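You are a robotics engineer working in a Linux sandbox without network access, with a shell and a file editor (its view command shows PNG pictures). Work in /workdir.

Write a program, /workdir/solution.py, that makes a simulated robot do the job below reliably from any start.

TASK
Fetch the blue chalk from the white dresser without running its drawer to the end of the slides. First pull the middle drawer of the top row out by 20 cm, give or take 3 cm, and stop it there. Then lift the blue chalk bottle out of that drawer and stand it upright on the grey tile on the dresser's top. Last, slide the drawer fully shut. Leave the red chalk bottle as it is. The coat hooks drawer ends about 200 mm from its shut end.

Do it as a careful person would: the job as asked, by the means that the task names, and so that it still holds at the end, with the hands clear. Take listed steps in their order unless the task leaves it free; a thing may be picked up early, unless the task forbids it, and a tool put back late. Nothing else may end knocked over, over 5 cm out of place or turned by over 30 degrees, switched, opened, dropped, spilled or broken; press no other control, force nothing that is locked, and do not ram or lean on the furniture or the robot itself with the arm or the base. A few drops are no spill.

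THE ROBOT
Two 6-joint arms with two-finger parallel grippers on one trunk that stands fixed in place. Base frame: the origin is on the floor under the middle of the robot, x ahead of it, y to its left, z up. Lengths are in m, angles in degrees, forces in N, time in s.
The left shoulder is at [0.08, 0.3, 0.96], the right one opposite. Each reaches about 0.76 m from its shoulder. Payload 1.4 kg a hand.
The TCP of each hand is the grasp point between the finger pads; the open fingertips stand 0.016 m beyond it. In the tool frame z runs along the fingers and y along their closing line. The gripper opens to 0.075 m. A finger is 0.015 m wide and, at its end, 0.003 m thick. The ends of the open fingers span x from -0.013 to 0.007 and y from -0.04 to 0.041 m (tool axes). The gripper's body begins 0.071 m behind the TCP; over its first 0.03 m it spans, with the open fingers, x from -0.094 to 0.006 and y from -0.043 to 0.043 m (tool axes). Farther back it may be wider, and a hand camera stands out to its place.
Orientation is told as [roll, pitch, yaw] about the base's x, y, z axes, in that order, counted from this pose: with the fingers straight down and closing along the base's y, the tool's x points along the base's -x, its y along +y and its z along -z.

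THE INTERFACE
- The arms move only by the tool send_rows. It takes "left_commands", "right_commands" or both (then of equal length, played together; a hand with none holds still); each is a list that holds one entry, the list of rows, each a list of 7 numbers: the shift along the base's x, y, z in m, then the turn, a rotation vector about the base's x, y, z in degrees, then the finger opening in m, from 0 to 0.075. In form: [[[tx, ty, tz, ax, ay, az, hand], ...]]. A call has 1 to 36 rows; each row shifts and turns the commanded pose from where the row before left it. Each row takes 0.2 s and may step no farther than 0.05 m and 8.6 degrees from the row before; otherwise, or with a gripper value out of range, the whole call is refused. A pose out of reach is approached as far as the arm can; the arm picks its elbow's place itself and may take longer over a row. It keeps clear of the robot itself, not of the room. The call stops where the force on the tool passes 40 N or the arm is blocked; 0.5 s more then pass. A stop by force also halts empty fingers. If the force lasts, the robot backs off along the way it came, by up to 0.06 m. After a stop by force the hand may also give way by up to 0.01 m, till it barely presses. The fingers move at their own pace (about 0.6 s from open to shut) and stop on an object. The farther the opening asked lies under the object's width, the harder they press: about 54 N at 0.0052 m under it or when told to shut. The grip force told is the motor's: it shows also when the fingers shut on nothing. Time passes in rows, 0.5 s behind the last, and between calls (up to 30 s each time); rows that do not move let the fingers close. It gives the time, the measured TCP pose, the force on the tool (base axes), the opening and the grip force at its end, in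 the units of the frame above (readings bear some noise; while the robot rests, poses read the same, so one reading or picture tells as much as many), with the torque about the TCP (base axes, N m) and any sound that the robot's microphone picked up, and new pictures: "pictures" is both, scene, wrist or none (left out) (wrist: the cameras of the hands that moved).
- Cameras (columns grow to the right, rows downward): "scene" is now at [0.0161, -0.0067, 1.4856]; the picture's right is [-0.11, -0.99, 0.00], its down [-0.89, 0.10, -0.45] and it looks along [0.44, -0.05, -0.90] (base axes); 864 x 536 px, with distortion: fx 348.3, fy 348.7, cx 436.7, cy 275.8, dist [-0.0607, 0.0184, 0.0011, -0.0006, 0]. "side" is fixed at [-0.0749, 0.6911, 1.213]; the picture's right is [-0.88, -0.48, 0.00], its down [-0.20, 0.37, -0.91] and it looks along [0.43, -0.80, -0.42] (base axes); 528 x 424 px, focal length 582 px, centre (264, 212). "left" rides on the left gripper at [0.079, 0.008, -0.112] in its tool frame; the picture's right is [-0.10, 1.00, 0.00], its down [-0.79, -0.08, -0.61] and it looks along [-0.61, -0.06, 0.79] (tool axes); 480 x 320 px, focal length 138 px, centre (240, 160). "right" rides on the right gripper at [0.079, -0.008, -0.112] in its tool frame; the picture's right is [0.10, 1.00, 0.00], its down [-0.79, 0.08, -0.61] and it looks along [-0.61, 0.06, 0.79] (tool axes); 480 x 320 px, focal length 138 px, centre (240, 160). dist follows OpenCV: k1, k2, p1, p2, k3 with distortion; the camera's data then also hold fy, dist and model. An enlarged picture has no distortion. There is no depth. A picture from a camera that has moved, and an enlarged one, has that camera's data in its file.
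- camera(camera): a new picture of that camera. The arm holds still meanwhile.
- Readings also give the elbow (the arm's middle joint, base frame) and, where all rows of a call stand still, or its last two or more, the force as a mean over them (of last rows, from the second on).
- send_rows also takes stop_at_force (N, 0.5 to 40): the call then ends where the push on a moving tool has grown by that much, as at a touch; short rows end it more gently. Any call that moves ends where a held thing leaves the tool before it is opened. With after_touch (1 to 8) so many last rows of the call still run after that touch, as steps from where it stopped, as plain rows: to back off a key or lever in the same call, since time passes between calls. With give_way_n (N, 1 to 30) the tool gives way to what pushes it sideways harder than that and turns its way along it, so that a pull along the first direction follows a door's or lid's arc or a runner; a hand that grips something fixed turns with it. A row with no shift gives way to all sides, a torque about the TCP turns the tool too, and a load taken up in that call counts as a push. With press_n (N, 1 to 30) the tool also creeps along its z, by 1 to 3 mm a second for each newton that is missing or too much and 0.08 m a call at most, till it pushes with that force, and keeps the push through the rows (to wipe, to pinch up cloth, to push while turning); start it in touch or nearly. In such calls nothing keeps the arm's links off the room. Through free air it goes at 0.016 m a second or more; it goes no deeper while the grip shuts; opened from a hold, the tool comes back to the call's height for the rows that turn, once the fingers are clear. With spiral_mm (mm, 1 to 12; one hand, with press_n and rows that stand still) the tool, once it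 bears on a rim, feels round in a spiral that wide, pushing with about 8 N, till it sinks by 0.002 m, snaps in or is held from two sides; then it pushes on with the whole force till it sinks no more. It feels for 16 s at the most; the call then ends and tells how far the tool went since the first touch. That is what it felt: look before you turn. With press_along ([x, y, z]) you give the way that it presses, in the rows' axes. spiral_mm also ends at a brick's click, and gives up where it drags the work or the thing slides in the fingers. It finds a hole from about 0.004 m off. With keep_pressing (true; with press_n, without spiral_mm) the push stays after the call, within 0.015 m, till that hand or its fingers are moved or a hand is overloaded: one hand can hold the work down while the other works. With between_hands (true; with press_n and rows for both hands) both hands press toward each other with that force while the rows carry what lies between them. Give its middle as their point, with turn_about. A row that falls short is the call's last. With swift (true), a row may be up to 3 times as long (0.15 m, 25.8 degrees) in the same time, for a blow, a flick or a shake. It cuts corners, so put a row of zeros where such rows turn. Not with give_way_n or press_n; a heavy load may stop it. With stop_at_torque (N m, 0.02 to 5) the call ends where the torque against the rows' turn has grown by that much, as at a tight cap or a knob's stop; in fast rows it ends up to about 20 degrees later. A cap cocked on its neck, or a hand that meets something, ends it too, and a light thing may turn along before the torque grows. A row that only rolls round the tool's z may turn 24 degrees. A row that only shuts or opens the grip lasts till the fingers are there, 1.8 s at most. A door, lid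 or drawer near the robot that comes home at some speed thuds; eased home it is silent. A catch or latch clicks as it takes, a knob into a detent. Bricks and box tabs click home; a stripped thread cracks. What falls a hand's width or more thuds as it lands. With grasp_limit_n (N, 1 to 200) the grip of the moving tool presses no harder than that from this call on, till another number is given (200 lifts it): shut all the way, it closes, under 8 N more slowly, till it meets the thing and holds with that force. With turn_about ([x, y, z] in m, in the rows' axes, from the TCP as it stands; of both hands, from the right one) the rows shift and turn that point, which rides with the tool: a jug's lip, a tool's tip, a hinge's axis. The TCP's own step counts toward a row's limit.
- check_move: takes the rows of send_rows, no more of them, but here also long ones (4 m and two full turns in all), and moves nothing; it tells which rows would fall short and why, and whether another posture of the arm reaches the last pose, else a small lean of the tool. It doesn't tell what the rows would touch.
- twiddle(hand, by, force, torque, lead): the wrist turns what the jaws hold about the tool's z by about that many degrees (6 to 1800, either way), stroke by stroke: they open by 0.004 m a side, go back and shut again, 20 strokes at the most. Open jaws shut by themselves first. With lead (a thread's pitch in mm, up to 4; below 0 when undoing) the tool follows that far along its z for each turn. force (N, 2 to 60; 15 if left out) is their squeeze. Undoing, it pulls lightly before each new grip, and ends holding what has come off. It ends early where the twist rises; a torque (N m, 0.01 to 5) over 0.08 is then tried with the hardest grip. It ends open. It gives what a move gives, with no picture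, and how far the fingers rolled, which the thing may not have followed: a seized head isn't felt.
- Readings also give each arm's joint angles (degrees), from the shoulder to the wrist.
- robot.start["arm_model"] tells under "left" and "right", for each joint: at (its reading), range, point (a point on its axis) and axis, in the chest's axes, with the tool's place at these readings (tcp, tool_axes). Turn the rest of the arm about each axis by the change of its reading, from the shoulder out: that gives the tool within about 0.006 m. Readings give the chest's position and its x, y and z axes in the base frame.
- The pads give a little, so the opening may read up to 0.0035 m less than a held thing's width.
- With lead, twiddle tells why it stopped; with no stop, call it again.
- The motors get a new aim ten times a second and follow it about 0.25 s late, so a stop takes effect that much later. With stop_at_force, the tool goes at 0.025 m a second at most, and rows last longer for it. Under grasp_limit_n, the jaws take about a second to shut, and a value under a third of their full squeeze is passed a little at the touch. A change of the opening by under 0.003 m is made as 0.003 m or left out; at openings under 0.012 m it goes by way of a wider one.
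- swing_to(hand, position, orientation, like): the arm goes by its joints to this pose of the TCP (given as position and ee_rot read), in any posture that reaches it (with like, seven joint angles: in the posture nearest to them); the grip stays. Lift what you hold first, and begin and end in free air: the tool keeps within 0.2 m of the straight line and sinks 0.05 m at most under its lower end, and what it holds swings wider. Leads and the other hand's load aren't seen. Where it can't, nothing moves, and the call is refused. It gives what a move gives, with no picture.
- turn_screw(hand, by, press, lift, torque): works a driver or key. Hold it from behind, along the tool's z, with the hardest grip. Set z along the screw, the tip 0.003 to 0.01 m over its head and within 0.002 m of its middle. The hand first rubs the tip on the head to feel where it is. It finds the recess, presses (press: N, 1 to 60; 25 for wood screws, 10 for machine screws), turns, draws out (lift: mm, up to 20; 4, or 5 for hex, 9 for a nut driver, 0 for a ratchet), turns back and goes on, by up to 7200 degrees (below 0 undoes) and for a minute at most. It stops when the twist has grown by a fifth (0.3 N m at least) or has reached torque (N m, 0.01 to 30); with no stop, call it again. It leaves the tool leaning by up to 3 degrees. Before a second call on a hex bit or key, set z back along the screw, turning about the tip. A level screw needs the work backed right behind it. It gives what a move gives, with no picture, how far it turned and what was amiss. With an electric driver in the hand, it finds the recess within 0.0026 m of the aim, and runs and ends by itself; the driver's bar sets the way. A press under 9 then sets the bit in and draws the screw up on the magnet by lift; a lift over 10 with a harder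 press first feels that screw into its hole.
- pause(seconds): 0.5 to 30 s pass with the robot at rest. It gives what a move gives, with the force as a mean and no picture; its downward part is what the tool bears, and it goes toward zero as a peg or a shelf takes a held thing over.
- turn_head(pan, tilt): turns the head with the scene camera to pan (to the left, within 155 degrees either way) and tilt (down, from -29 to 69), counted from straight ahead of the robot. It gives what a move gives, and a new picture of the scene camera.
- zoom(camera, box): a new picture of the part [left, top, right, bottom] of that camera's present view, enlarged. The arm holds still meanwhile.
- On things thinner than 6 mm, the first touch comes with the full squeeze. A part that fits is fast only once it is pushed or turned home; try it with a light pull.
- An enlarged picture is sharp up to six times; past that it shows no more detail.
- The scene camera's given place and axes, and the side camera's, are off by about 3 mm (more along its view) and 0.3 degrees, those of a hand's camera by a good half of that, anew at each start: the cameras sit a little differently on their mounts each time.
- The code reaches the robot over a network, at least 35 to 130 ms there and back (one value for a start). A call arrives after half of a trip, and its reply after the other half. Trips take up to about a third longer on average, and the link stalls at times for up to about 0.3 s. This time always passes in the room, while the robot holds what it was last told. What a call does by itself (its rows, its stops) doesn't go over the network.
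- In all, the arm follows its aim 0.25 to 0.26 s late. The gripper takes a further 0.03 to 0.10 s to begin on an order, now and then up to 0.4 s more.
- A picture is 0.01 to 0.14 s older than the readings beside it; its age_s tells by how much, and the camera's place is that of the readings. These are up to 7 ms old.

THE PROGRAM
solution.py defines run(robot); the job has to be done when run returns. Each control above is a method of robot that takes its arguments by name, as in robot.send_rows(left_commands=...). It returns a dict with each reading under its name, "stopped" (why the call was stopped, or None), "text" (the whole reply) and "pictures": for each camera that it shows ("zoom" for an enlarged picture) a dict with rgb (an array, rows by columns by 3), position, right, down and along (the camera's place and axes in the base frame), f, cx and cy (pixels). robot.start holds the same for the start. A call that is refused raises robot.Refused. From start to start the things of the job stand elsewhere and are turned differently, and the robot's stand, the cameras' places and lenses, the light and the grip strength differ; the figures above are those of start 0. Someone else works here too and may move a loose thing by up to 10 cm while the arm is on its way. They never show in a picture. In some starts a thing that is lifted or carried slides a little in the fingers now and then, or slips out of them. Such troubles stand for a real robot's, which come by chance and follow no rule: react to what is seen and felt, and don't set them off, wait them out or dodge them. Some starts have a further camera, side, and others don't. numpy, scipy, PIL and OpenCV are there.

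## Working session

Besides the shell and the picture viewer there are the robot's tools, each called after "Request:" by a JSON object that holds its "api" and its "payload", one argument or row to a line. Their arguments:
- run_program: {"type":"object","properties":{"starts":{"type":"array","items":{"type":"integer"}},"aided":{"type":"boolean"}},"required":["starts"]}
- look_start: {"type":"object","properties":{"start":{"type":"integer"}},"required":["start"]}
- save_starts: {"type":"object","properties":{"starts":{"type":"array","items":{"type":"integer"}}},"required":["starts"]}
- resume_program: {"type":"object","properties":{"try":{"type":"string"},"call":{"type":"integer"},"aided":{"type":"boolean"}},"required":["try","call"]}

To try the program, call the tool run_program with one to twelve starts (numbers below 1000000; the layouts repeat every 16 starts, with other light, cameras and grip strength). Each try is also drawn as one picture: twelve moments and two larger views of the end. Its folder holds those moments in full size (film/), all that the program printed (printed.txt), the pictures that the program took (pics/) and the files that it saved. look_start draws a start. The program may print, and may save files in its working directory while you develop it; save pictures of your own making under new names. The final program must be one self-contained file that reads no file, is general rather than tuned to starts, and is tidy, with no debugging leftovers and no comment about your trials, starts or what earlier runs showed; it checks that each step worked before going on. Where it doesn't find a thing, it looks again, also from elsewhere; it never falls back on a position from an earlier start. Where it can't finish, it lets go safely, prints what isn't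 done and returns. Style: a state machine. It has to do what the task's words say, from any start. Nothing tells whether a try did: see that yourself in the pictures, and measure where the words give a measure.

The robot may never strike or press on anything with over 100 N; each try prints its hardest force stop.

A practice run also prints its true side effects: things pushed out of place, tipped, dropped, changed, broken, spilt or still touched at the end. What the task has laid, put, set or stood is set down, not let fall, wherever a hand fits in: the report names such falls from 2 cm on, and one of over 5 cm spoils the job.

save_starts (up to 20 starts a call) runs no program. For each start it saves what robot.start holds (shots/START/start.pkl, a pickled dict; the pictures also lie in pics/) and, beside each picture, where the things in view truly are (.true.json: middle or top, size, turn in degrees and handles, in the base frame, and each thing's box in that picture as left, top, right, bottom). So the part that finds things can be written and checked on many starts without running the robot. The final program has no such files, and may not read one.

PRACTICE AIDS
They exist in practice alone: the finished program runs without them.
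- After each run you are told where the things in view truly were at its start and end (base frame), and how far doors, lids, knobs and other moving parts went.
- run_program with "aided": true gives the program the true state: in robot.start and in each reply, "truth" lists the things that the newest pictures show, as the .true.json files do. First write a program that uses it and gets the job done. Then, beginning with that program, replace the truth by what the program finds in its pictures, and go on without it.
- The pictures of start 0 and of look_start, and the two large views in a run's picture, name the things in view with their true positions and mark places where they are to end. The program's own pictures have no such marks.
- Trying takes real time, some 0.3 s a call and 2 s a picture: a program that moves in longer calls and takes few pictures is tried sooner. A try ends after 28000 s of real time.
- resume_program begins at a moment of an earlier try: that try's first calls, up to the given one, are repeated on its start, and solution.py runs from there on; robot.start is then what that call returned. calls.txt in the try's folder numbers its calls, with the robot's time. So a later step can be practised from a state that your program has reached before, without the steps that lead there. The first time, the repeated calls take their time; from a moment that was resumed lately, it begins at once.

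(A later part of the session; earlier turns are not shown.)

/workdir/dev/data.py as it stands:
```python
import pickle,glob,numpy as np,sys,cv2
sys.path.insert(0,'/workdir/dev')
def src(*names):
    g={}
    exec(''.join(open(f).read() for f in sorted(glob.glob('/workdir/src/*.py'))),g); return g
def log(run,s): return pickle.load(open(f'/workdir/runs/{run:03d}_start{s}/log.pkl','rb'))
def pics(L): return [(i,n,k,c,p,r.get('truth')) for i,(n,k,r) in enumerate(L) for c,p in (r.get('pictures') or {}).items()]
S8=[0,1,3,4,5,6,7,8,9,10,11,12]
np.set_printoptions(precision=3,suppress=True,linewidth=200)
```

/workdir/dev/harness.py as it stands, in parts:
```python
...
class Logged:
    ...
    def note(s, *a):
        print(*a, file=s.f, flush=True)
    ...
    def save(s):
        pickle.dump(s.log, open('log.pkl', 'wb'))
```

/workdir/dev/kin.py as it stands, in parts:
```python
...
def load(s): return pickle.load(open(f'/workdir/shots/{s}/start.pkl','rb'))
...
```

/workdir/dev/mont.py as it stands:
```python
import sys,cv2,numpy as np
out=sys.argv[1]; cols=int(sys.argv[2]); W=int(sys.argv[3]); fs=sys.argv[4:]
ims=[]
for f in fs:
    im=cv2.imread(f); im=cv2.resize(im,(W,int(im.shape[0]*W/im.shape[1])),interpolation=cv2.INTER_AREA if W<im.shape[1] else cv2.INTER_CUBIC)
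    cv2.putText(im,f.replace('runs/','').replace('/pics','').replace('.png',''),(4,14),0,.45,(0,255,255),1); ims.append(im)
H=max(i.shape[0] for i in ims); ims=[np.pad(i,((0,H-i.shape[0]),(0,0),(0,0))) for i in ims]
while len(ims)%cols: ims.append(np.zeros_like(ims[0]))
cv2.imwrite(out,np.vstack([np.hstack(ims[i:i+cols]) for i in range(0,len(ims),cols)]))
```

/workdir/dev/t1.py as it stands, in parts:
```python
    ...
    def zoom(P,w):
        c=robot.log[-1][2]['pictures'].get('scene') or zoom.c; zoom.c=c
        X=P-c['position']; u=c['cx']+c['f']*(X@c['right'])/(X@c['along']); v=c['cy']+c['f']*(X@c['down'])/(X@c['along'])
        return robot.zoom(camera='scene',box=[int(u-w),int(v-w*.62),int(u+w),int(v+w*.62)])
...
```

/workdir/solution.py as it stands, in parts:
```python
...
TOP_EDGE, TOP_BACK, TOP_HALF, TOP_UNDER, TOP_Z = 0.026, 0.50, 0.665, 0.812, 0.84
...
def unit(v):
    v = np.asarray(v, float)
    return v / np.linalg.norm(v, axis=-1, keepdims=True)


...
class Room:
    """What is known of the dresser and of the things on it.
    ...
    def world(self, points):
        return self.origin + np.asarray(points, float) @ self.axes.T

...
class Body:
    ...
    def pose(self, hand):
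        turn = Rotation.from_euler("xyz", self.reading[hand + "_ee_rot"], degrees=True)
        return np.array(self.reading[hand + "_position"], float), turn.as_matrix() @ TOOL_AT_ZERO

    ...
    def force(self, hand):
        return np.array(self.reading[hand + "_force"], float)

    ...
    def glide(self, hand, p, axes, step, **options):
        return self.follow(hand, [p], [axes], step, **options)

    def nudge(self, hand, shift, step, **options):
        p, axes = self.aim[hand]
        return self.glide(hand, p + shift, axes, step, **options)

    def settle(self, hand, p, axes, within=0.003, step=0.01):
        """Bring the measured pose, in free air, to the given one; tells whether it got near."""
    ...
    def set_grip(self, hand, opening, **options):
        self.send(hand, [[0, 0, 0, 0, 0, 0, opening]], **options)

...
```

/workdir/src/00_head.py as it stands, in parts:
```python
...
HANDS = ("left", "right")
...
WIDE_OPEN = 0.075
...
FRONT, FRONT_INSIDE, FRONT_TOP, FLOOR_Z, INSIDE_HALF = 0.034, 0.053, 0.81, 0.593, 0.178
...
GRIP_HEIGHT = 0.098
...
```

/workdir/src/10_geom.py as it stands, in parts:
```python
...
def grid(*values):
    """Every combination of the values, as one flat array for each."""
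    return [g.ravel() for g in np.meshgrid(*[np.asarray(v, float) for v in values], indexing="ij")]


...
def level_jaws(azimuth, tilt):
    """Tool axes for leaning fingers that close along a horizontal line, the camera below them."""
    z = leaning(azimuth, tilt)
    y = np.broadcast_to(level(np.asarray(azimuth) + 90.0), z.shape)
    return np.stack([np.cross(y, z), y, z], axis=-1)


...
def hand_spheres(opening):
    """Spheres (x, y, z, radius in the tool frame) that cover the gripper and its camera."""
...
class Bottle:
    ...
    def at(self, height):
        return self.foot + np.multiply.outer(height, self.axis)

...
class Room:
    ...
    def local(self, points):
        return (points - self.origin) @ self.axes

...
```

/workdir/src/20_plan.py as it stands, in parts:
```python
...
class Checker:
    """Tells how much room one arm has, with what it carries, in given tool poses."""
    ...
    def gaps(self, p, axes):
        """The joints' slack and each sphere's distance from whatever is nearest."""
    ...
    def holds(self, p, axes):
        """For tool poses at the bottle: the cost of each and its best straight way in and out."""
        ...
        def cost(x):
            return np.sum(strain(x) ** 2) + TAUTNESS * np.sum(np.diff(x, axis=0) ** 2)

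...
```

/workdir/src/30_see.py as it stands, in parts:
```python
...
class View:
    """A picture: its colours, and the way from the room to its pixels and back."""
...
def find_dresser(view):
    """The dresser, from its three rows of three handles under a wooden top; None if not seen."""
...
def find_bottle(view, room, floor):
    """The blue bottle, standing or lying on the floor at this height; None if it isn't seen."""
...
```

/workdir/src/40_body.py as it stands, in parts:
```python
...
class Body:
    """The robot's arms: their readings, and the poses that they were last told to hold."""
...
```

```bash
cd /workdir/dev; cat > p8.py <<'E'
from data import *; import kin,time
g=src(); globals().update(g)
class R: pass
for s in S8:
    L=log(8,s); P=pics(L)[-8:]; r=R(); r.start=L[0][2]; b=Body(r)
    room=find_dresser(View(P[0][4])); room.opening=.2
    bo=find_bottle(View(P[7][4]),room,FLOOR_Z)
    print(s,room.origin,room.local(bo.foot))
    az,ti=grid(np.arange(-180,180,7.5),np.arange(-20,86,5))
    for h in HANDS:
        c=Checker(b.arms[h],room,WIDE_OPEN,[]); ax=level_jaws(az,ti); p=bo.at(GRIP_HEIGHT)+0*ax[...,0]
        sl,gp=c.gaps(p,ax); m=np.where(sl>0,gp.min(-1),-1); cost,way=c.holds(p,ax)
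        o=[]
        for lo,hi in((-20,0),(5,20),(25,40),(45,60),(65,85)):
            i=np.argmax(np.where((ti>=lo)&(ti<=hi),m,-2)); o.append(f"az{az[i]:.0f},t{ti[i]:.0f}: {m[i]*1000:.0f} #{gp[i].argmin()-9} c{cost[i]:.2f}" if m[i]>-.03 else '-')
        print('   ',h[0],' | '.join(o))
print(hand_spheres(.075))
E
python3 p8.py; cat gm.py; ls ../runs/00[2-7]*/film | head -30
```

```text
0 [0.468 0.055 0.   ] [-0.049  0.041  0.593]
    l az-105,t-15: 10 #6 c0.43 | az-60,t15: 7 #-8 c0.72 | az68,t40: 16 #6 c0.75 | az68,t45: 17 #6 cinf | az52,t65: -15 #27 cinf
    r az142,t-5: -15 #16 cinf | az75,t20: 20 #-8 c0.52 | az75,t25: 23 #6 c0.47 | az82,t60: 19 #6 c0.34 | az90,t70: 9 #-6 c0.66
1 [ 0.561  0.046 -0.   ] [-0.027  0.044  0.593]
    l az-120,t-20: 9 #27 c0.98 | az-52,t15: 2 #-8 cinf | az52,t40: 8 #-8 cinf | az60,t50: 9 #6 cinf | az52,t65: 7 #27 cinf
    r - | - | az60,t40: 9 #9 cinf | az60,t55: 10 #6 cinf | az82,t70: 5 #-8 cinf
3 [0.466 0.054 0.   ] [-0.02  -0.042  0.593]
    l az-120,t-20: 2 #27 cinf | az-82,t20: 1 #-9 cinf | az-52,t40: 4 #19 cinf | az-52,t45: 9 #16 cinf | az-75,t65: 10 #16 cinf
    r az120,t-20: 2 #27 cinf | az60,t15: 1 #-9 cinf | az-52,t40: 4 #19 cinf | az-52,t45: 9 #16 cinf | az-45,t65: -1 #27 cinf
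4 [0.514 0.055 0.   ] [-0.078 -0.044  0.593]
    l az-75,t0: 6 #3 c0.62 | az-68,t5: 8 #3 c0.63 | az-90,t25: 2 #3 c0.97 | az-90,t45: 2 #3 c1.00 | az-90,t65: 2 #3 c1.01
    r az68,t0: 7 #-8 c0.62 | az-68,t5: 8 #3 c0.65 | az-68,t25: -5 #27 cinf | az-38,t45: -17 #29 cinf | az120,t65: -18 #27 cinf
5 [0.515 0.013 0.   ] [-0.082 -0.059  0.593]
    l az68,t0: 6 #13 c0.68 | az-68,t5: 4 #3 c0.98 | az-90,t40: -1 #6 cinf | az-98,t60: 1 #6 cinf | az-98,t70: 3 #6 c0.84
    r az68,t0: 6 #13 c0.65 | az-68,t5: 4 #3 c0.95 | az-75,t25: -4 #3 cinf | az98,t45: -15 #27 cinf | az98,t65: -20 #30 cinf
6 [ 0.457 -0.047  0.   ] [-0.08  -0.001  0.593]
    l az68,t0: 8 #13 c0.59 | az-68,t5: 6 #3 c0.78 | az-90,t40: 0 #6 cinf | az-98,t60: 2 #6 cinf | az-98,t65: 4 #6 cinf
    r az68,t0: 7 #-8 c0.56 | az-68,t5: 6 #3 c0.80 | az90,t25: 0 #13 cinf | az98,t55: 1 #-8 cinf | az90,t65: 0 #13 cinf
7 [ 0.563 -0.054  0.   ] [-0.092 -0.031  0.593]
    l az75,t-20: -2 #13 cinf | az-82,t20: -12 #3 cinf | az-8,t25: -10 #28 cinf | az-105,t60: -7 #6 cinf | az-105,t75: -1 #-8 cinf
    r az68,t-10: -1 #-8 cinf | az-68,t5: -6 #3 cinf | az-8,t25: -10 #28 cinf | az112,t45: -14 #27 cinf | az112,t65: -14 #27 cinf
8 [ 0.509 -0.007 -0.   ] [-0.002  0.005  0.593]
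    l az75,t0: -19 #-9 cinf | az-75,t20: -5 #23 cinf | az-82,t25: -6 #19 cinf | az-45,t55: 8 #16 cinf | az-68,t65: 6 #19 cinf
    r az-82,t0: -19 #-9 cinf | az75,t20: -5 #23 cinf | az60,t25: -6 #9 cinf | az-45,t55: 8 #16 cinf | az68,t65: 6 #9 cinf
9 [ 0.522  0.005 -0.   ] [0.012 0.036 0.593]
    l az90,t0: -19 #-9 cinf | az-142,t5: -17 #-8 cinf | az0,t40: -10 #27 cinf | az38,t60: 8 #9 cinf | az45,t75: 15 #6 cinf
    r az158,t-20: -29 #27 cinf | - | az0,t40: -10 #27 cinf | az-30,t60: 6 #27 cinf | az-30,t65: 7 #-7 cinf
10 [0.441 0.364 0.   ] [ 0.042 -0.067  0.593]
    l az-112,t0: -25 #27 cinf | az-112,t5: -19 #24 cinf | az38,t30: -29 #26 cinf | az45,t60: 4 #19 cinf | az52,t65: 8 #-6 cinf
    r - | - | - | - | -
11 [ 0.562 -0.058 -0.   ] [-0.017 -0.015  0.593]
    l - | - | az-45,t40: 3 #19 cinf | az-75,t60: 9 #16 cinf | az-75,t65: 10 #16 cinf
    r az128,t-20: -5 #27 cinf | az75,t20: -2 #-9 cinf | az-45,t40: 3 #19 cinf | az-52,t60: 10 #16 cinf | az68,t65: 2 #-6 cinf
12 [ 0.565  0.056 -0.   ] [-0.028  0.02   0.593]
    l az-120,t-20: 10 #27 c0.86 | az-52,t15: 2 #-8 cinf | az-60,t40: 8 #27 cinf | az-60,t45: 6 #27 cinf | az52,t65: 5 #27 cinf
    r - | - | az60,t40: 10 #9 cinf | az60,t55: 10 #6 c0.90 | az82,t70: 6 #-8 cinf
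[[-0.003 -0.038  0.01   0.007]
 [-0.005 -0.042 -0.01   0.01 ]
 [-0.007 -0.049 -0.032  0.013]
 [-0.008 -0.052 -0.058  0.014]
 [-0.032 -0.052 -0.058  0.014]
 [-0.056 -0.052 -0.058  0.014]
 [-0.08  -0.052 -0.058  0.014]
 [-0.008 -0.029 -0.085  0.016]
 [-0.044 -0.029 -0.085  0.016]
 [-0.08  -0.029 -0.085  0.016]
 [-0.003  0.038  0.01   0.007]
 [-0.005  0.042 -0.01   0.01 ]
 [-0.007  0.049 -0.032  0.013]
 [-0.008  0.052 -0.058  0.014]
 [-0.032  0.052 -0.058  0.014]
 [-0.056  0.052 -0.058  0.014]
 [-0.08   0.052 -0.058  0.014]
 [-0.008  0.029 -0.085  0.016]
 [-0.044  0.029 -0.085  0.016]
 [-0.08   0.029 -0.085  0.016]
 [-0.008  0.    -0.085  0.016]
 [-0.044  0.    -0.085  0.016]
 [-0.08   0.    -0.085  0.016]
 [-0.044  0.    -0.115  0.032]
 [-0.044  0.    -0.14   0.032]
 [-0.044  0.    -0.165  0.032]
 [-0.082  0.    -0.105  0.018]
 [ 0.087  0.    -0.122  0.024]
 [ 0.005  0.    -0.118  0.012]
 [ 0.03   0.    -0.118  0.012]
 [ 0.055  0.    -0.118  0.012]]
import sys; sys.path.insert(0,'dev')
from kin import *
ims=[]
for i in range(4):
    r=pickle.load(open(f'runs/004_start7/w{i}.pkl','rb')); p=pickle.load(open(f'runs/004_start7/z{i}.pkl','rb'))['pictures']['zoom']
    R=rpy2R(r['left_ee_rot']);t=np.array(r['left_position']); im=np.clip(p['rgb'][:,:,::-1].astype(float)/255,0,1)**.6; im=(im*255).astype(np.uint8).copy()
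    def line(a,b,c):
        u=proj(p,[t+R@a,t+R@b]).round().astype(int); cv2.line(im,tuple(u[0]),tuple(u[1]),c,1)
    for z in np.arange(0.02,-.261,-.02):
        for s in np.arange(-.1,.121,.02):
            X=[s,0,z] if i in(1,2) else ([-.044,s,z] if i==0 else [s,z+.12,-.112])
            u=proj(p,[t+R@X])[0].round().astype(int); zero=abs(s)<1e-6 or abs(z+(0 if i<3 else .12))<1e-6
            cv2.circle(im,tuple(u),2 if zero else 1,(0,0,255) if zero else (0,255,255),-1)
    u=proj(p,[t+R@[.079,.008,-.112]])[0].round().astype(int); cv2.circle(im,tuple(u),4,(0,255,0),1)
    ims.append(im)
cv2.imwrite('dev/a.png',np.vstack([np.hstack(ims[:2]),np.hstack(ims[2:])]))
../runs/002_start2/film:
00_0s.png
01_0s.png
02_7s.png
03_7s.png
04_7s.png
05_7s.png
06_9s.png
07_9s.png
08_9s.png
09_9s.png
10_9s.png
11_9s.png

../runs/003_start0/film:
00_0s.png
01_5s.png
02_5s.png
03_10s.png
04_10s.png
05_17s.png
06_17s.png
07_24s.png
08_24s.png
09_26s.png
10_26s.png
11_26s.png

../runs/003_start10/film:
00_0s.png
```

```bash
cd /workdir; python3 dev/gm.py; ls runs/004_start7 runs/004_start7/pics; cat runs/004_start7/solution.py | tail -30
```

```text
runs/004_start7:
calls.txt
film
film.png
pics
printed.txt
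solution.py
w0.pkl
w1.pkl
w2.pkl
w3.pkl
z0.pkl
z1.pkl
z2.pkl
z3.pkl

runs/004_start7/pics:
000_left.json
000_left.png
000_right.json
000_right.png
000_scene.json
000_scene.png
002_scene.json
002_scene.png
004_left.json
004_left.png
005_scene.json
005_scene.png
006_zoom.json
006_zoom.png
008_left.json
008_left.png
009_scene.json
009_scene.png
010_zoom.json
010_zoom.png
012_left.json
012_left.png
013_scene.json
013_scene.png
014_zoom.json
014_zoom.png
016_left.json
016_left.png
017_scene.json
017_scene.png
018_zoom.json
018_zoom.png
    def pose(s,h): return np.array(s.r[h+'_position']),rpy2R(s.r[h+'_ee_rot'])
    def rows(s,h,p,R,g,step=.03,ang=6,frm=None):
        p0,r0=frm or s.pose(h); d=np.array(p)-p0; w=np.degrees(Rot.from_matrix(R@r0.T).as_rotvec())
        n=max(1,int(np.ceil(max(np.linalg.norm(d)/step,np.linalg.norm(w)/ang))))
        return [[*(d/n).tolist(),*(w/n).tolist(),g] for _ in range(n)]
    def send(s,h,rows,tag='',**k):
        s.r=s.robot.send_rows(**{h+'_commands':[rows]},**k); s.g[h]=rows[-1][6]; s.show(h,tag); return s.r
    def show(s,h,tag=''):
        r=s.r; print(tag,'t',r['t'],r[h+'_position'],r[h+'_ee_rot'],'F',r[h+'_force'],'w',r[h+'_width'],r[h+'_grip_force'],'q',r[h+'_joint angles'],r['stopped'])
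    def move(s,h,p,R,g=None,step=.03,ang=6,tag='',**k):
        print('  aim',np.array(p),R2rpy(R))
        return s.send(h,s.rows(h,p,R,s.g[h] if g is None else g,step,ang),tag,**k)
    def keep(s,name,r):
        pickle.dump(r,open(name+'.pkl','wb'))
def handleR(n,tilt,sgn=1,sk=0):
    l=np.cross([0,0,1],n); t=np.radians(tilt); k=np.radians(sk)
    z0=n*np.sin(t)+np.array([0,0,-1.])*np.cos(t); x0=sgn*l; y=np.cross(z0,x0)
    z=np.cos(k)*z0-np.sin(k)*x0
    return np.c_[np.cross(y,z),y,z]
def run(robot):
    b=B(robot); h='left'
    b.show=lambda *a:None
    b.move(h,[.3,.3,1.0],rpy2R([0,0,0]))
    robot.turn_head(pan=15,tilt=45)
    for i,(p,r,g) in enumerate((([.42,.05,1.05],[0,-80,-40],.075),([.42,.05,1.05],[80,0,-130],.075),([.42,.05,1.05],[80,0,-130],.02),([.36,.1,1.0],[0,0,-75],.075))):
        b.move(h,p,rpy2R(r),g)
        b.move(h,p,rpy2R(r),g,pictures='wrist'); b.keep(f'w{i}',b.r)
        c=robot.camera(camera='scene')['pictures']['scene']
        P,R=b.pose(h); X=P+R@[-.02,0,-.11]-c['position']; u=c['cx']+c['f']*(X@c['right'])/(X@c['along']); v=c['cy']+c['f']*(X@c['down'])/(X@c['along'])
        z=robot.zoom(camera='scene',box=[int(u-190),int(v-118),int(u+190),int(v+118)]); b.keep(f'z{i}',z)
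```

View /workdir/dev/a.png

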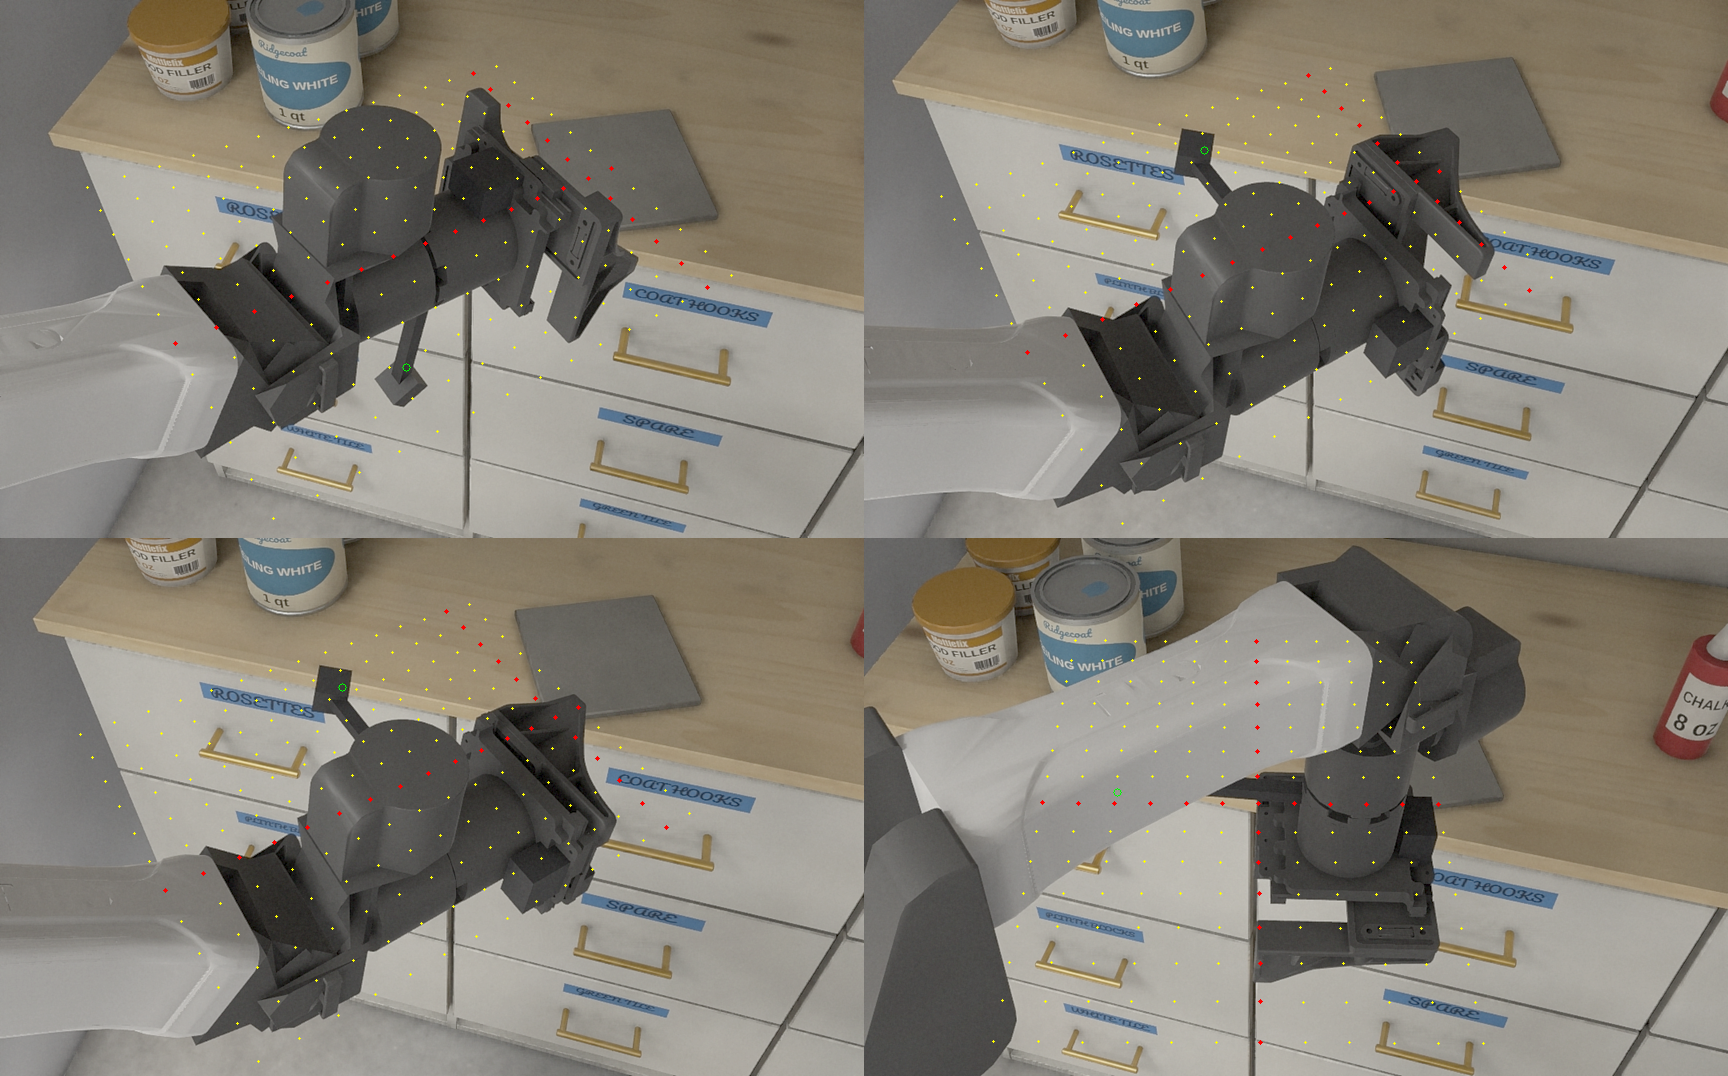

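```bash
cd /workdir; cat > dev/t4.py <<'E'
def go(robot):
    b=Body(robot)
    d=[t for t in robot.start['truth'] if t['name']=='coat hooks drawer'][0]; H=np.array(d['handles'][0]); n=-unit(d['axis'])
    room=Room(H*[1,1,0],np.degrees(np.arctan2(n[1],n[0])))
    h='left'; l=.2
    for az in (90,60,-60):
        R=level_jaws(float(az),0.)
        b.glide(h,room.world([-.12,l,.88]),b.aim[h][1],.03); b.glide(h,room.world([-.12,l,.88]),R,.03)
        for z,g in ((.84,.075),(.815,.075),(.795,.075),(.775,.075),(.755,.075),(.755,.051),(.755,.0)) if az==90 else ((.84,.075),(.795,.075),(.775,.075),(.755,.075)):
            b.set_grip(h,g)
            n0=-.075 if az==90 else -.11
            b.glide(h,room.world([n0,l,z]),R,.02); b.settle(h,room.world([n0,l,z]),R)
            o=[]
            for i in range(22):
                b.nudge(h,n*.005,.005); q=room.local(b.pose(h)[0])[0]; a=room.local(b.aim[h][0])[0]; o.append((a,q,b.force(h)@n))
                if a-q>.013: break
            o=np.array(o); robot.note('T',az,z,g,'extent',round((TOP_EDGE-o[-1,1])*1000,1),'lag',((o[:,0]-o[:,1])*1000).round(0)[-8:],o[-4:,2], (b.pose(h)[0][2]))
            if z in(.775,): robot.camera(camera='scene'); robot.camera(camera=h)
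            b.glide(h,room.world([n0,l,z]),R,.02)
E
mk(){ cat src/*.py dev/harness.py $1 > solution.py; }; mk dev/t4.py; python3 -c "import ast;ast.parse(open('solution.py').read())"
```

```text
(no output)
```

Request:
{"api": "run_program", "payload": {
  "starts": [0],
  "aided": true
}}

```text
start 0: the program crashed; ended at 0 s after 0 calls; force stops 0; side effects: none; picture: runs/009_start0/film.png
truly, at the start (base frame, m): coat hooks drawer middle [0.647, 0.05, 0.645], slid to 0.0 (shut 0.0, open 0.32); floor tile middle [0.595, -0.063, 0.844], turned -4.0 degrees; wall tile middle [0.596, -0.43, 0.864], turned -91.0 degrees; wall tile middle [0.596, -0.428, 0.85], turned -89.0 degrees; wall tile middle [0.596, -0.431, 0.857], turned -91.0 degrees; wall tile middle [0.596, -0.429, 0.843], turned -90.0 degrees; chalk bottle middle [0.67, -0.303, 0.92], turned -90.0 degrees; paint tin middle [0.611, 0.471, 0.901], turned -92.0 degrees; wall tile middle [0.685, -0.431, 0.864], turned -89.0 degrees; wall tile middle [0.686, -0.429, 0.857], turned -94.0 degrees; wall tile middle [0.686, -0.428, 0.85], turned -87.0 degrees; wall tile middle [0.686, -0.432, 0.843], turned -94.0 degrees; bulbs drawer middle [0.647, -0.386, 0.645], slid to 0.0 (shut 0.0, open 0.32); wood filler tub middle [0.61, 0.612, 0.882], turned -88.0 degrees; paint tin middle [0.734, 0.47, 0.901], turned -86.0 degrees; rosettes drawer middle [0.647, 0.486, 0.645], slid to 0.0 (shut 0.0, open 0.32)
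truly, at the end (base frame, m): coat hooks drawer middle [0.647, 0.05, 0.645], slid to 0.0 (shut 0.0, open 0.32); floor tile middle [0.595, -0.063, 0.844], turned -4.0 degrees; wall tile middle [0.596, -0.43, 0.864], turned -91.0 degrees; wall tile middle [0.596, -0.428, 0.85], turned -89.0 degrees; wall tile middle [0.596, -0.431, 0.857], turned -91.0 degrees; wall tile middle [0.596, -0.429, 0.843], turned -90.0 degrees; chalk bottle middle [0.67, -0.303, 0.92], turned -90.0 degrees; paint tin middle [0.611, 0.471, 0.901], turned -92.0 degrees; wall tile middle [0.685, -0.431, 0.864], turned -89.0 degrees; wall tile middle [0.686, -0.429, 0.857], turned -94.0 degrees; wall tile middle [0.686, -0.428, 0.85], turned -87.0 degrees; wall tile middle [0.686, -0.432, 0.843], turned -94.0 degrees; bulbs drawer middle [0.647, -0.386, 0.645], slid to 0.0 (shut 0.0, open 0.32); wood filler tub middle [0.61, 0.612, 0.882], turned -88.0 degrees; paint tin middle [0.734, 0.47, 0.901], turned -86.0 degrees; rosettes drawer middle [0.647, 0.486, 0.645], slid to 0.0 (shut 0.0, open 0.32)
truly, parts that move: coat hooks drawer slides from 0 (shut) to 320 (open) mm: 0 at the start, 0 to 0 on the way, 0 at the end; bulbs drawer slides from 0 (shut) to 320 (open) mm: 0 at the start, 0 to 0 on the way, 0 at the end; rosettes drawer slides from 0 (shut) to 320 (open) mm: 0 at the start, 0 to 0 on the way, 0 at the end
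Traceback (most recent call last):
KeyError: 'run'
```

```bash
cd /workdir; grep ^T runs/009_start0/log.txt; ls runs/009_start0/pics
```

```text
000_left.json
000_left.png
000_right.json
000_right.png
000_scene.json
000_scene.png
000_side.json
000_side.pnggrep: runs/009_start0/log.txt: No such file or directory
```

```bash
cd /workdir; cat >> dev/harness.py <<'E'
def run(robot):
    robot=Logged(robot)
    try: go(robot)
    finally: robot.save()
E
cat > dev/mk.sh <<'E'
#!/bin/bash
cd /workdir; if [ -z "$1" ]; then cat src/*.py > solution.py; else cat src/*.py dev/harness.py "$@" > solution.py; fi; python3 -c "import ast;ast.parse(open('solution.py').read())"
E
chmod +x dev/mk.sh; dev/mk.sh dev/t4.py
```

```text
(no output)
```

Request:
{"api": "run_program", "payload": {
  "starts": [0],
  "aided": true
}}

```text
start 0: the program ran to its end; ended at 369 s after 276 calls; force stops 0; side effects: none; picture: runs/010_start0/film.png
truly, at the start (base frame, m): coat hooks drawer middle [0.647, 0.05, 0.645], slid to 0.0 (shut 0.0, open 0.32); floor tile middle [0.595, -0.063, 0.844], turned -4.0 degrees; wall tile middle [0.596, -0.43, 0.864], turned -91.0 degrees; wall tile middle [0.596, -0.428, 0.85], turned -89.0 degrees; wall tile middle [0.596, -0.431, 0.857], turned -91.0 degrees; wall tile middle [0.596, -0.429, 0.843], turned -90.0 degrees; chalk bottle middle [0.67, -0.303, 0.92], turned -90.0 degrees; paint tin middle [0.611, 0.471, 0.901], turned -92.0 degrees; wall tile middle [0.685, -0.431, 0.864], turned -89.0 degrees; wall tile middle [0.686, -0.429, 0.857], turned -94.0 degrees; wall tile middle [0.686, -0.428, 0.85], turned -87.0 degrees; wall tile middle [0.686, -0.432, 0.843], turned -94.0 degrees; bulbs drawer middle [0.647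, -0.386, 0.645], slid to 0.0 (shut 0.0, open 0.32); wood filler tub middle [0.61, 0.612, 0.882], turned -88.0 degrees; paint tin middle [0.734, 0.47, 0.901], turned -86.0 degrees; rosettes drawer middle [0.647, 0.486, 0.645], slid to 0.0 (shut 0.0, open 0.32)
truly, at the end (base frame, m): coat hooks drawer middle [0.647, 0.05, 0.645], slid to 0.0 (shut 0.0, open 0.32); floor tile middle [0.595, -0.063, 0.844], turned -4.0 degrees; wall tile middle [0.596, -0.43, 0.864], turned -91.0 degrees; wall tile middle [0.596, -0.428, 0.85], turned -89.0 degrees; wall tile middle [0.596, -0.431, 0.857], turned -91.0 degrees; wall tile middle [0.596, -0.429, 0.843], turned -90.0 degrees; chalk bottle middle [0.67, -0.303, 0.92], turned -90.0 degrees; wall tile middle [0.685, -0.431, 0.864], turned -89.0 degrees; wall tile middle [0.686, -0.429, 0.857], turned -94.0 degrees; wall tile middle [0.686, -0.428, 0.85], turned -87.0 degrees; wall tile middle [0.686, -0.432, 0.843], turned -94.0 degrees; bulbs drawer middle [0.647, -0.386, 0.645], slid to 0.0 (shut 0.0, open 0.32); paint tin middle [0.611, 0.471, 0.901], turned -92.0 degrees; rosettes drawer middle [0.647, 0.486, 0.645], slid to 0.0 (shut 0.0, open 0.32)
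truly, parts that move: coat hooks drawer slides from 0 (shut) to 320 (open) mm: 0 at the start, 0 to 0 on the way, 0 at the end; bulbs drawer slides from 0 (shut) to 320 (open) mm: 0 at the start, 0 to 0 on the way, 0 at the end; rosettes drawer slides from 0 (shut) to 320 (open) mm: 0 at the start, 0 to 0 on the way, 0 at the end
```

```bash
cd /workdir; grep ^T runs/010_start0/log.txt; ls runs/010_start0/pics | grep png
```

```text
T 90 0.84 0.075 extent 42.4 lag [ 1.  2.  1.  1.  0.  5. 10. 15.] [-4.  -6.1 -5.8 -6.4] 0.8429
T 90 0.815 0.075 extent 48.7 lag [ 1.  1.  1.  1.  0.  6. 10. 15.] [-5.  -6.2 -6.6 -8.4] 0.8173
T 90 0.795 0.075 extent 57.1 lag [ 0.  1. -0.  1.  0.  3.  8. 14.] [-4.  -5.6 -6.5 -8.7] 0.7963
T 90 0.775 0.075 extent 63.7 lag [ 1.  1.  1.  0. -1.  3.  8. 14.] [-4.9 -4.8 -5.5 -6.7] 0.7728
T 90 0.755 0.075 extent 63.4 lag [-0. -0. -1. -1.  0.  3.  9. 15.] [-3.8 -4.5 -5.8 -7.8] 0.7527
T 90 0.755 0.051 extent 50.3 lag [-0.  0.  0. -1.  1.  5. 11. 16.] [-4.5 -4.9 -6.  -7. ] 0.7599
T 90 0.755 0.0 extent 43.1 lag [ 0. -0.  1. -0.  0.  5. 11. 17.] [-4.7 -5.7 -6.7 -8.7] 0.7564
T 60 0.84 0.075 extent 44.0 lag [ 0.  1.  1.  1.  2.  7. 11. 16.] [-5.5 -7.  -6.3 -8.9] 0.8424
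T 60 0.795 0.075 extent 75.6 lag [ 1.  1.  1.  1.  1.  4.  9. 15.] [-3.9 -5.4 -5.  -8.1] 0.8006
T 60 0.775 0.075 extent 100.2 lag [ 1.  1.  2.  1.  1.  5. 11. 17.] [-2.7 -4.8 -6.2 -8.5] 0.7763
T 60 0.755 0.075 extent 100.8 lag [ 0.  0.  0.  1.  1.  5. 12. 18.] [-6.1 -5.7 -7.1 -8. ] 0.7558
T -60 0.84 0.075 extent 45.8 lag [ 1.  2.  2.  1.  1.  4.  9. 14.] [-8.2 -4.  -5.8 -7.6] 0.8406
T -60 0.795 0.075 extent 78.2 lag [ 2.  2.  2.  0.  2.  5. 10. 15.] [-3.8 -6.  -6.2 -9.8] 0.7986
T -60 0.775 0.075 extent 98.9 lag [ 2.  2.  1.  1.  1.  4. 10. 15.] [-2.8 -4.5 -9.2 -5.1] 0.775
T -60 0.755 0.075 extent 98.5 lag [ 1.  1.  1.  2.  2.  6. 12. 18.] [-5.  -6.5 -8.9 -6.5] 0.7574
000_left.png
000_right.png
000_scene.png
000_side.png
086_scene.png
087_left.png
216_scene.png
217_left.png
300_scene.png
301_left.png
```

```bash
cd /workdir; tail -5 runs/008_start0/calls.txt | cut -c1-150; cat > dev/t5.py <<'E'
def go(robot):
    robot.start={**pickle.load(open('/workdir/shots/0/start.pkl','rb')),**robot.pause(seconds=.5)}
    b=Body(robot)
    room=Room([.462,.05,0],0.); n=room.inward; h='left'; b.set_grip(h,0.)
    def probe(name,start,d,R,N=14):
        b.glide(h,room.world([*room.local(b.aim[h][0])[:2],.92]),b.aim[h][1],.03)
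        b.glide(h,room.world([*start[:2],.92]),R,.03); b.glide(h,room.world(start),R,.02); b.settle(h,room.world(start),R); o=[]
        for i in range(N):
            b.nudge(h,np.array(d)*.004,.005); o.append((b.aim[h][0]-b.pose(h)[0])@d)
            if o[-1]>.008: break
        robot.note('T',name,room.local(b.pose(h)[0]),(np.array(o)*1000).round(0)); robot.camera(camera=h)
        b.glide(h,room.world(start),R,.02)
    R=level_jaws(-45.,0.)
    R=level_jaws(-45.,15.)
    probe('top',[.05,.15,.88],[0,0,-1],R)
    probe('front top',[-.158,.12,.85],[0,0,-1],R)
    probe('side top',[-.06,.185,.83],[0,0,-1],R,20)
    R=level_jaws(-90.,0.)
    probe('edge',[0,.12,.842],[1,0,0],R)
    probe('front in',[-.12,.10,.812],[-1,0,0],R)
    probe('front out',[-.195,.10,.812],[1,0,0],R)
    R=level_jaws(0.,0.)
    probe('side in',[-.09,.15,.78],[0,1,0],R)
    R=level_jaws(-90.,10.)
    b.glide(h,room.world([-.09,.15,.92]),b.aim[h][1],.03); b.glide(h,room.world([-.06,.08,.92]),R,.03); b.glide(h,room.world([-.06,.08,.80]),R,.02); robot.camera(camera=h)
    R=level_jaws(-90.,55.); b.glide(h,room.world([-.06,.08,.9]),b.aim[h][1],.02); b.glide(h,room.world([-.06,-.02,.86]),R,.02); b.glide(h,room.world([-.06,-.02,.78]),R,.02); robot.camera(camera=h)
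E
dev/mk.sh dev/t5.py
```

```text
26 43.6 s send_rows
27 44.8 s send_rows
28 45.8 s turn_head
29 45.9 s zoom
30 45.9 s zoom
```

Request:
{"api": "resume_program", "payload": {
  "try": "008_start0",
  "call": 35,
  "aided": true
}}

```text
refused: call: 1 to 30 in that try
```

Request:
{"api": "resume_program", "payload": {
  "try": "008_start0",
  "call": 30,
  "aided": true
}}

```text
start 0: the program ran to its end; ended at 205 s after 122 calls; force stops 0; side effects: chalk was dragged, not carried; picture: runs/011_start0/film.png
truly, at the start (base frame, m): coat hooks drawer middle [0.647, 0.05, 0.645], slid to 0.0 (shut 0.0, open 0.32); floor tile middle [0.595, -0.063, 0.844], turned -4.0 degrees; wall tile middle [0.596, -0.43, 0.864], turned -91.0 degrees; wall tile middle [0.596, -0.428, 0.85], turned -89.0 degrees; wall tile middle [0.596, -0.431, 0.857], turned -91.0 degrees; wall tile middle [0.596, -0.429, 0.843], turned -90.0 degrees; chalk bottle middle [0.67, -0.303, 0.92], turned -90.0 degrees; paint tin middle [0.611, 0.471, 0.901], turned -92.0 degrees; wall tile middle [0.685, -0.431, 0.864], turned -89.0 degrees; wall tile middle [0.686, -0.429, 0.857], turned -94.0 degrees; wall tile middle [0.686, -0.428, 0.85], turned -87.0 degrees; wall tile middle [0.686, -0.432, 0.843], turned -94.0 degrees; bulbs drawer middle [0.647, -0.386, 0.645], slid to 0.0 (shut 0.0, open 0.32); wood filler tub middle [0.61, 0.612, 0.882], turned -88.0 degrees; paint tin middle [0.734, 0.47, 0.901], turned -86.0 degrees; rosettes drawer middle [0.647, 0.486, 0.645], slid to 0.0 (shut 0.0, open 0.32)
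truly, at the end (base frame, m): coat hooks drawer middle [0.445, 0.05, 0.645], slid to 0.2022 (shut 0.0, open 0.32); chalk bottle middle [0.416, 0.092, 0.673], turned 74.0 degrees; floor tile middle [0.595, -0.063, 0.844], turned -4.0 degrees; coat hook middle [0.404, -0.083, 0.613], turned -91.0 degrees; coat hook middle [0.359, -0.082, 0.613], turned -92.0 degrees; coat hook middle [0.403, 0.182, 0.613], turned -92.0 degrees; coat hook middle [0.597, 0.0, 0.613], turned -180.0 degrees; coat hook middle [0.597, 0.1, 0.613], turned -180.0 degrees; coat hook middle [0.657, 0.0, 0.613], turned -180.0 degrees; coat hook middle [0.657, 0.1, 0.613], turned 180.0 degrees; wall tile middle [0.596, -0.43, 0.864], turned -91.0 degrees; wall tile middle [0.596, -0.431, 0.857], turned -91.0 degrees; wall tile middle [0.596, -0.428, 0.85], turned -89.0 degrees; wall tile middle [0.596, -0.429, 0.843], turned -90.0 degrees; chalk bottle middle [0.67, -0.303, 0.92], turned -90.0 degrees
truly, parts that move: coat hooks drawer slides from 0 (shut) to 320 (open) mm: 0 at the start, 0 to 202.2 on the way, 202.2 at the end; bulbs drawer slides from 0 (shut) to 320 (open) mm: 0 at the start, 0 to 0 on the way, 0 at the end; rosettes drawer slides from 0 (shut) to 320 (open) mm: 0 at the start, 0 to 0 on the way, 0 at the end; spare drawer slides from 0 (shut) to 320 (open) mm: 0 at the start, 0 to 0 on the way, 0 at the end
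```

```bash
cd /workdir; d=$(ls -d runs/* | tail -1); echo $d; grep ^T $d/log.txt; python3 dev/mont.py dev/a.png 3 600 $(ls $d/pics/*_left.png | tail -9)
```

```text
runs/011_start0
T top [0.0509 0.1492 0.8767] [8.]
T front top [-0.1581  0.1193  0.82  ] [ 5.  4.  5.  4.  4.  5.  4.  7. 11.]
T side top [-0.0597  0.1861  0.748 ] [6. 6. 6. 6. 6. 5. 5. 5. 7. 6. 6. 5. 5. 6. 5. 7. 6. 6. 6. 5.]
T edge [0.022  0.1192 0.8383] [1. 1. 1. 1. 1. 1. 4. 8.]
T front in [-0.1445  0.1019  0.8063] [ 2.  1.  0.  1. -0.  3.  7. 10.]
T front out [-0.1688  0.1023  0.8089] [ 1.  1.  1.  1. -0. -0.  0.  4.  7. 11.]
T side in [-0.0933  0.2064  0.7729] [ 1.  2.  1.  1.  2.  2.  0.  1. -0.  0.  0.  1.  0.  1.]
```

View /workdir/dev/a.png

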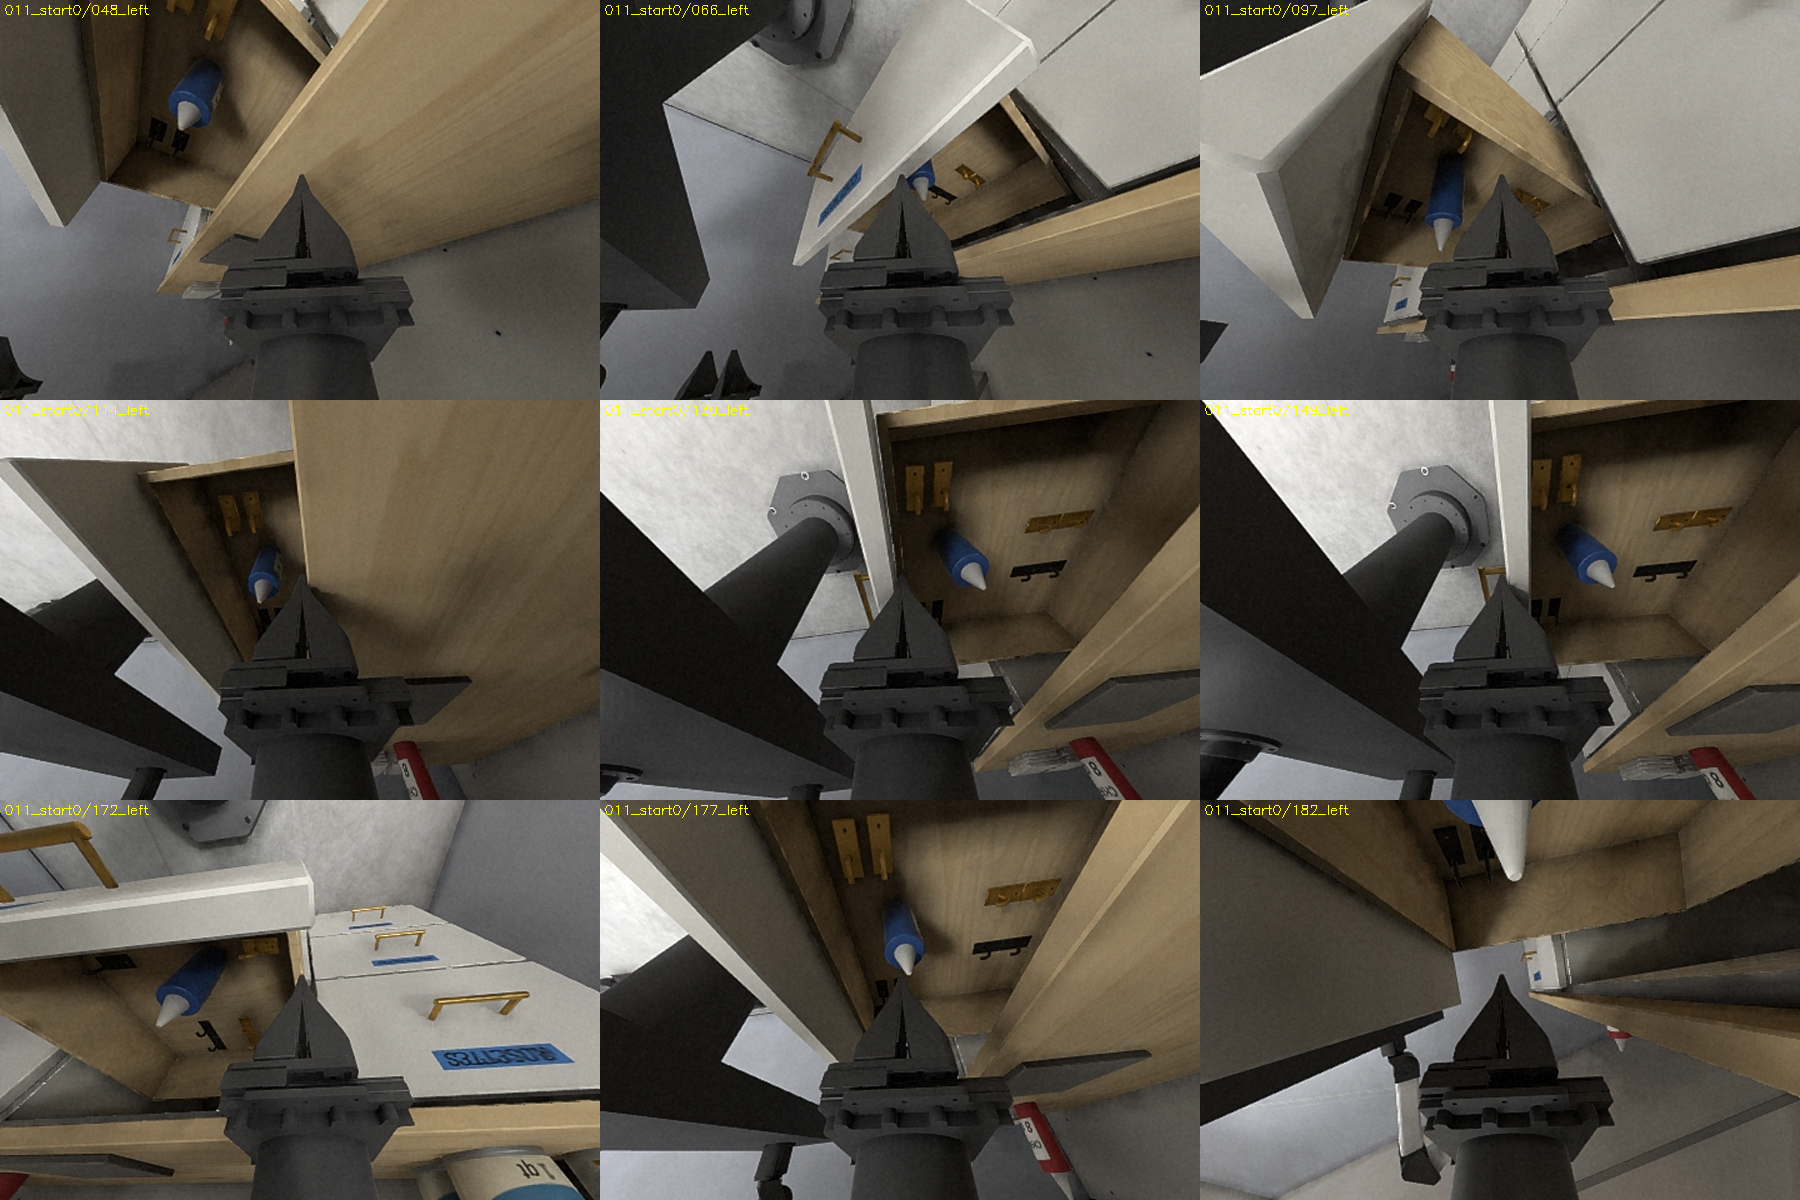

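```bash
cd /workdir; cat > dev/t5.py <<'E'
def go(robot):
    robot.start={**pickle.load(open('/workdir/shots/0/start.pkl','rb')),**robot.pause(seconds=.5)}
    b=Body(robot)
    room=Room([.462,.05,0],0.); n=room.inward; h='left'; b.set_grip(h,0.)
    def probe(name,start,d,R,N=14):
        b.glide(h,room.world([*room.local(b.aim[h][0])[:2],.92]),b.aim[h][1],.03)
        b.glide(h,room.world([*start[:2],.92]),R,.03); b.glide(h,room.world(start),R,.02); b.settle(h,room.world(start),R); o=[]
        for i in range(N):
            b.nudge(h,np.array(d)*.004,.005); o.append((b.aim[h][0]-b.pose(h)[0])@d)
            if o[-1]>o[0]+.007: break
        robot.note('T',name,room.local(b.pose(h)[0]),(np.array(o)*1000).round(0)); robot.camera(camera=h)
        b.glide(h,room.world(start),R,.02)
    R=level_jaws(-90.,0.)
    probe('top',[.04,.15,.88],[0,0,-1],R)
    probe('front top',[-.158,.12,.85],[0,0,-1],R)
    probe('side top',[-.06,.185,.76],[0,0,-1],R,20)
    probe('inner top',[-.06,.12,.76],[-1,0,0],R,20)
    R=level_jaws(-90.,75.)
    b.glide(h,room.world([-.06,.12,.93]),b.aim[h][1],.02); b.glide(h,room.world([-.06,-.06,.93]),R,.02); b.glide(h,room.world([-.06,-.06,.80]),R,.02); robot.camera(camera=h); robot.zoom(camera=h,box=[240,60,480,220])
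    b.glide(h,room.world([-.06,-.06,.95]),R,.02); b.glide(h,room.world([-.12,-.15,1.1]),R,.03)
    robot.camera(camera='side')
E
dev/mk.sh dev/t5.py
```

```text
(no output)
```

Request:
{"api": "resume_program", "payload": {
  "try": "008_start0",
  "call": 30,
  "aided": true
}}

```text
start 0: the program ran to its end; ended at 164 s after 90 calls; force stops 0; side effects: chalk was dragged, not carried; picture: runs/012_start0/film.png
truly, at the start (base frame, m): coat hooks drawer middle [0.647, 0.05, 0.645], slid to 0.0 (shut 0.0, open 0.32); floor tile middle [0.595, -0.063, 0.844], turned -4.0 degrees; wall tile middle [0.596, -0.43, 0.864], turned -91.0 degrees; wall tile middle [0.596, -0.428, 0.85], turned -89.0 degrees; wall tile middle [0.596, -0.431, 0.857], turned -91.0 degrees; wall tile middle [0.596, -0.429, 0.843], turned -90.0 degrees; chalk bottle middle [0.67, -0.303, 0.92], turned -90.0 degrees; paint tin middle [0.611, 0.471, 0.901], turned -92.0 degrees; wall tile middle [0.685, -0.431, 0.864], turned -89.0 degrees; wall tile middle [0.686, -0.429, 0.857], turned -94.0 degrees; wall tile middle [0.686, -0.428, 0.85], turned -87.0 degrees; wall tile middle [0.686, -0.432, 0.843], turned -94.0 degrees; bulbs drawer middle [0.647, -0.386, 0.645], slid to 0.0 (shut 0.0, open 0.32); wood filler tub middle [0.61, 0.612, 0.882], turned -88.0 degrees; paint tin middle [0.734, 0.47, 0.901], turned -86.0 degrees; rosettes drawer middle [0.647, 0.486, 0.645], slid to 0.0 (shut 0.0, open 0.32)
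truly, at the end (base frame, m): coat hooks drawer middle [0.445, 0.05, 0.645], slid to 0.2022 (shut 0.0, open 0.32); chalk bottle middle [0.416, 0.092, 0.673], turned 74.0 degrees; floor tile middle [0.595, -0.063, 0.844], turned -4.0 degrees; wall tile middle [0.596, -0.43, 0.864], turned -91.0 degrees; wall tile middle [0.596, -0.431, 0.857], turned -91.0 degrees; wall tile middle [0.596, -0.428, 0.85], turned -89.0 degrees; wall tile middle [0.596, -0.429, 0.843], turned -90.0 degrees; chalk bottle middle [0.67, -0.303, 0.92], turned -90.0 degrees
truly, parts that move: coat hooks drawer slides from 0 (shut) to 320 (open) mm: 0 at the start, 0 to 202.2 on the way, 202.2 at the end; bulbs drawer slides from 0 (shut) to 320 (open) mm: 0 at the start, 0 to 0 on the way, 0 at the end; rosettes drawer slides from 0 (shut) to 320 (open) mm: 0 at the start, 0 to 0 on the way, 0 at the end
```

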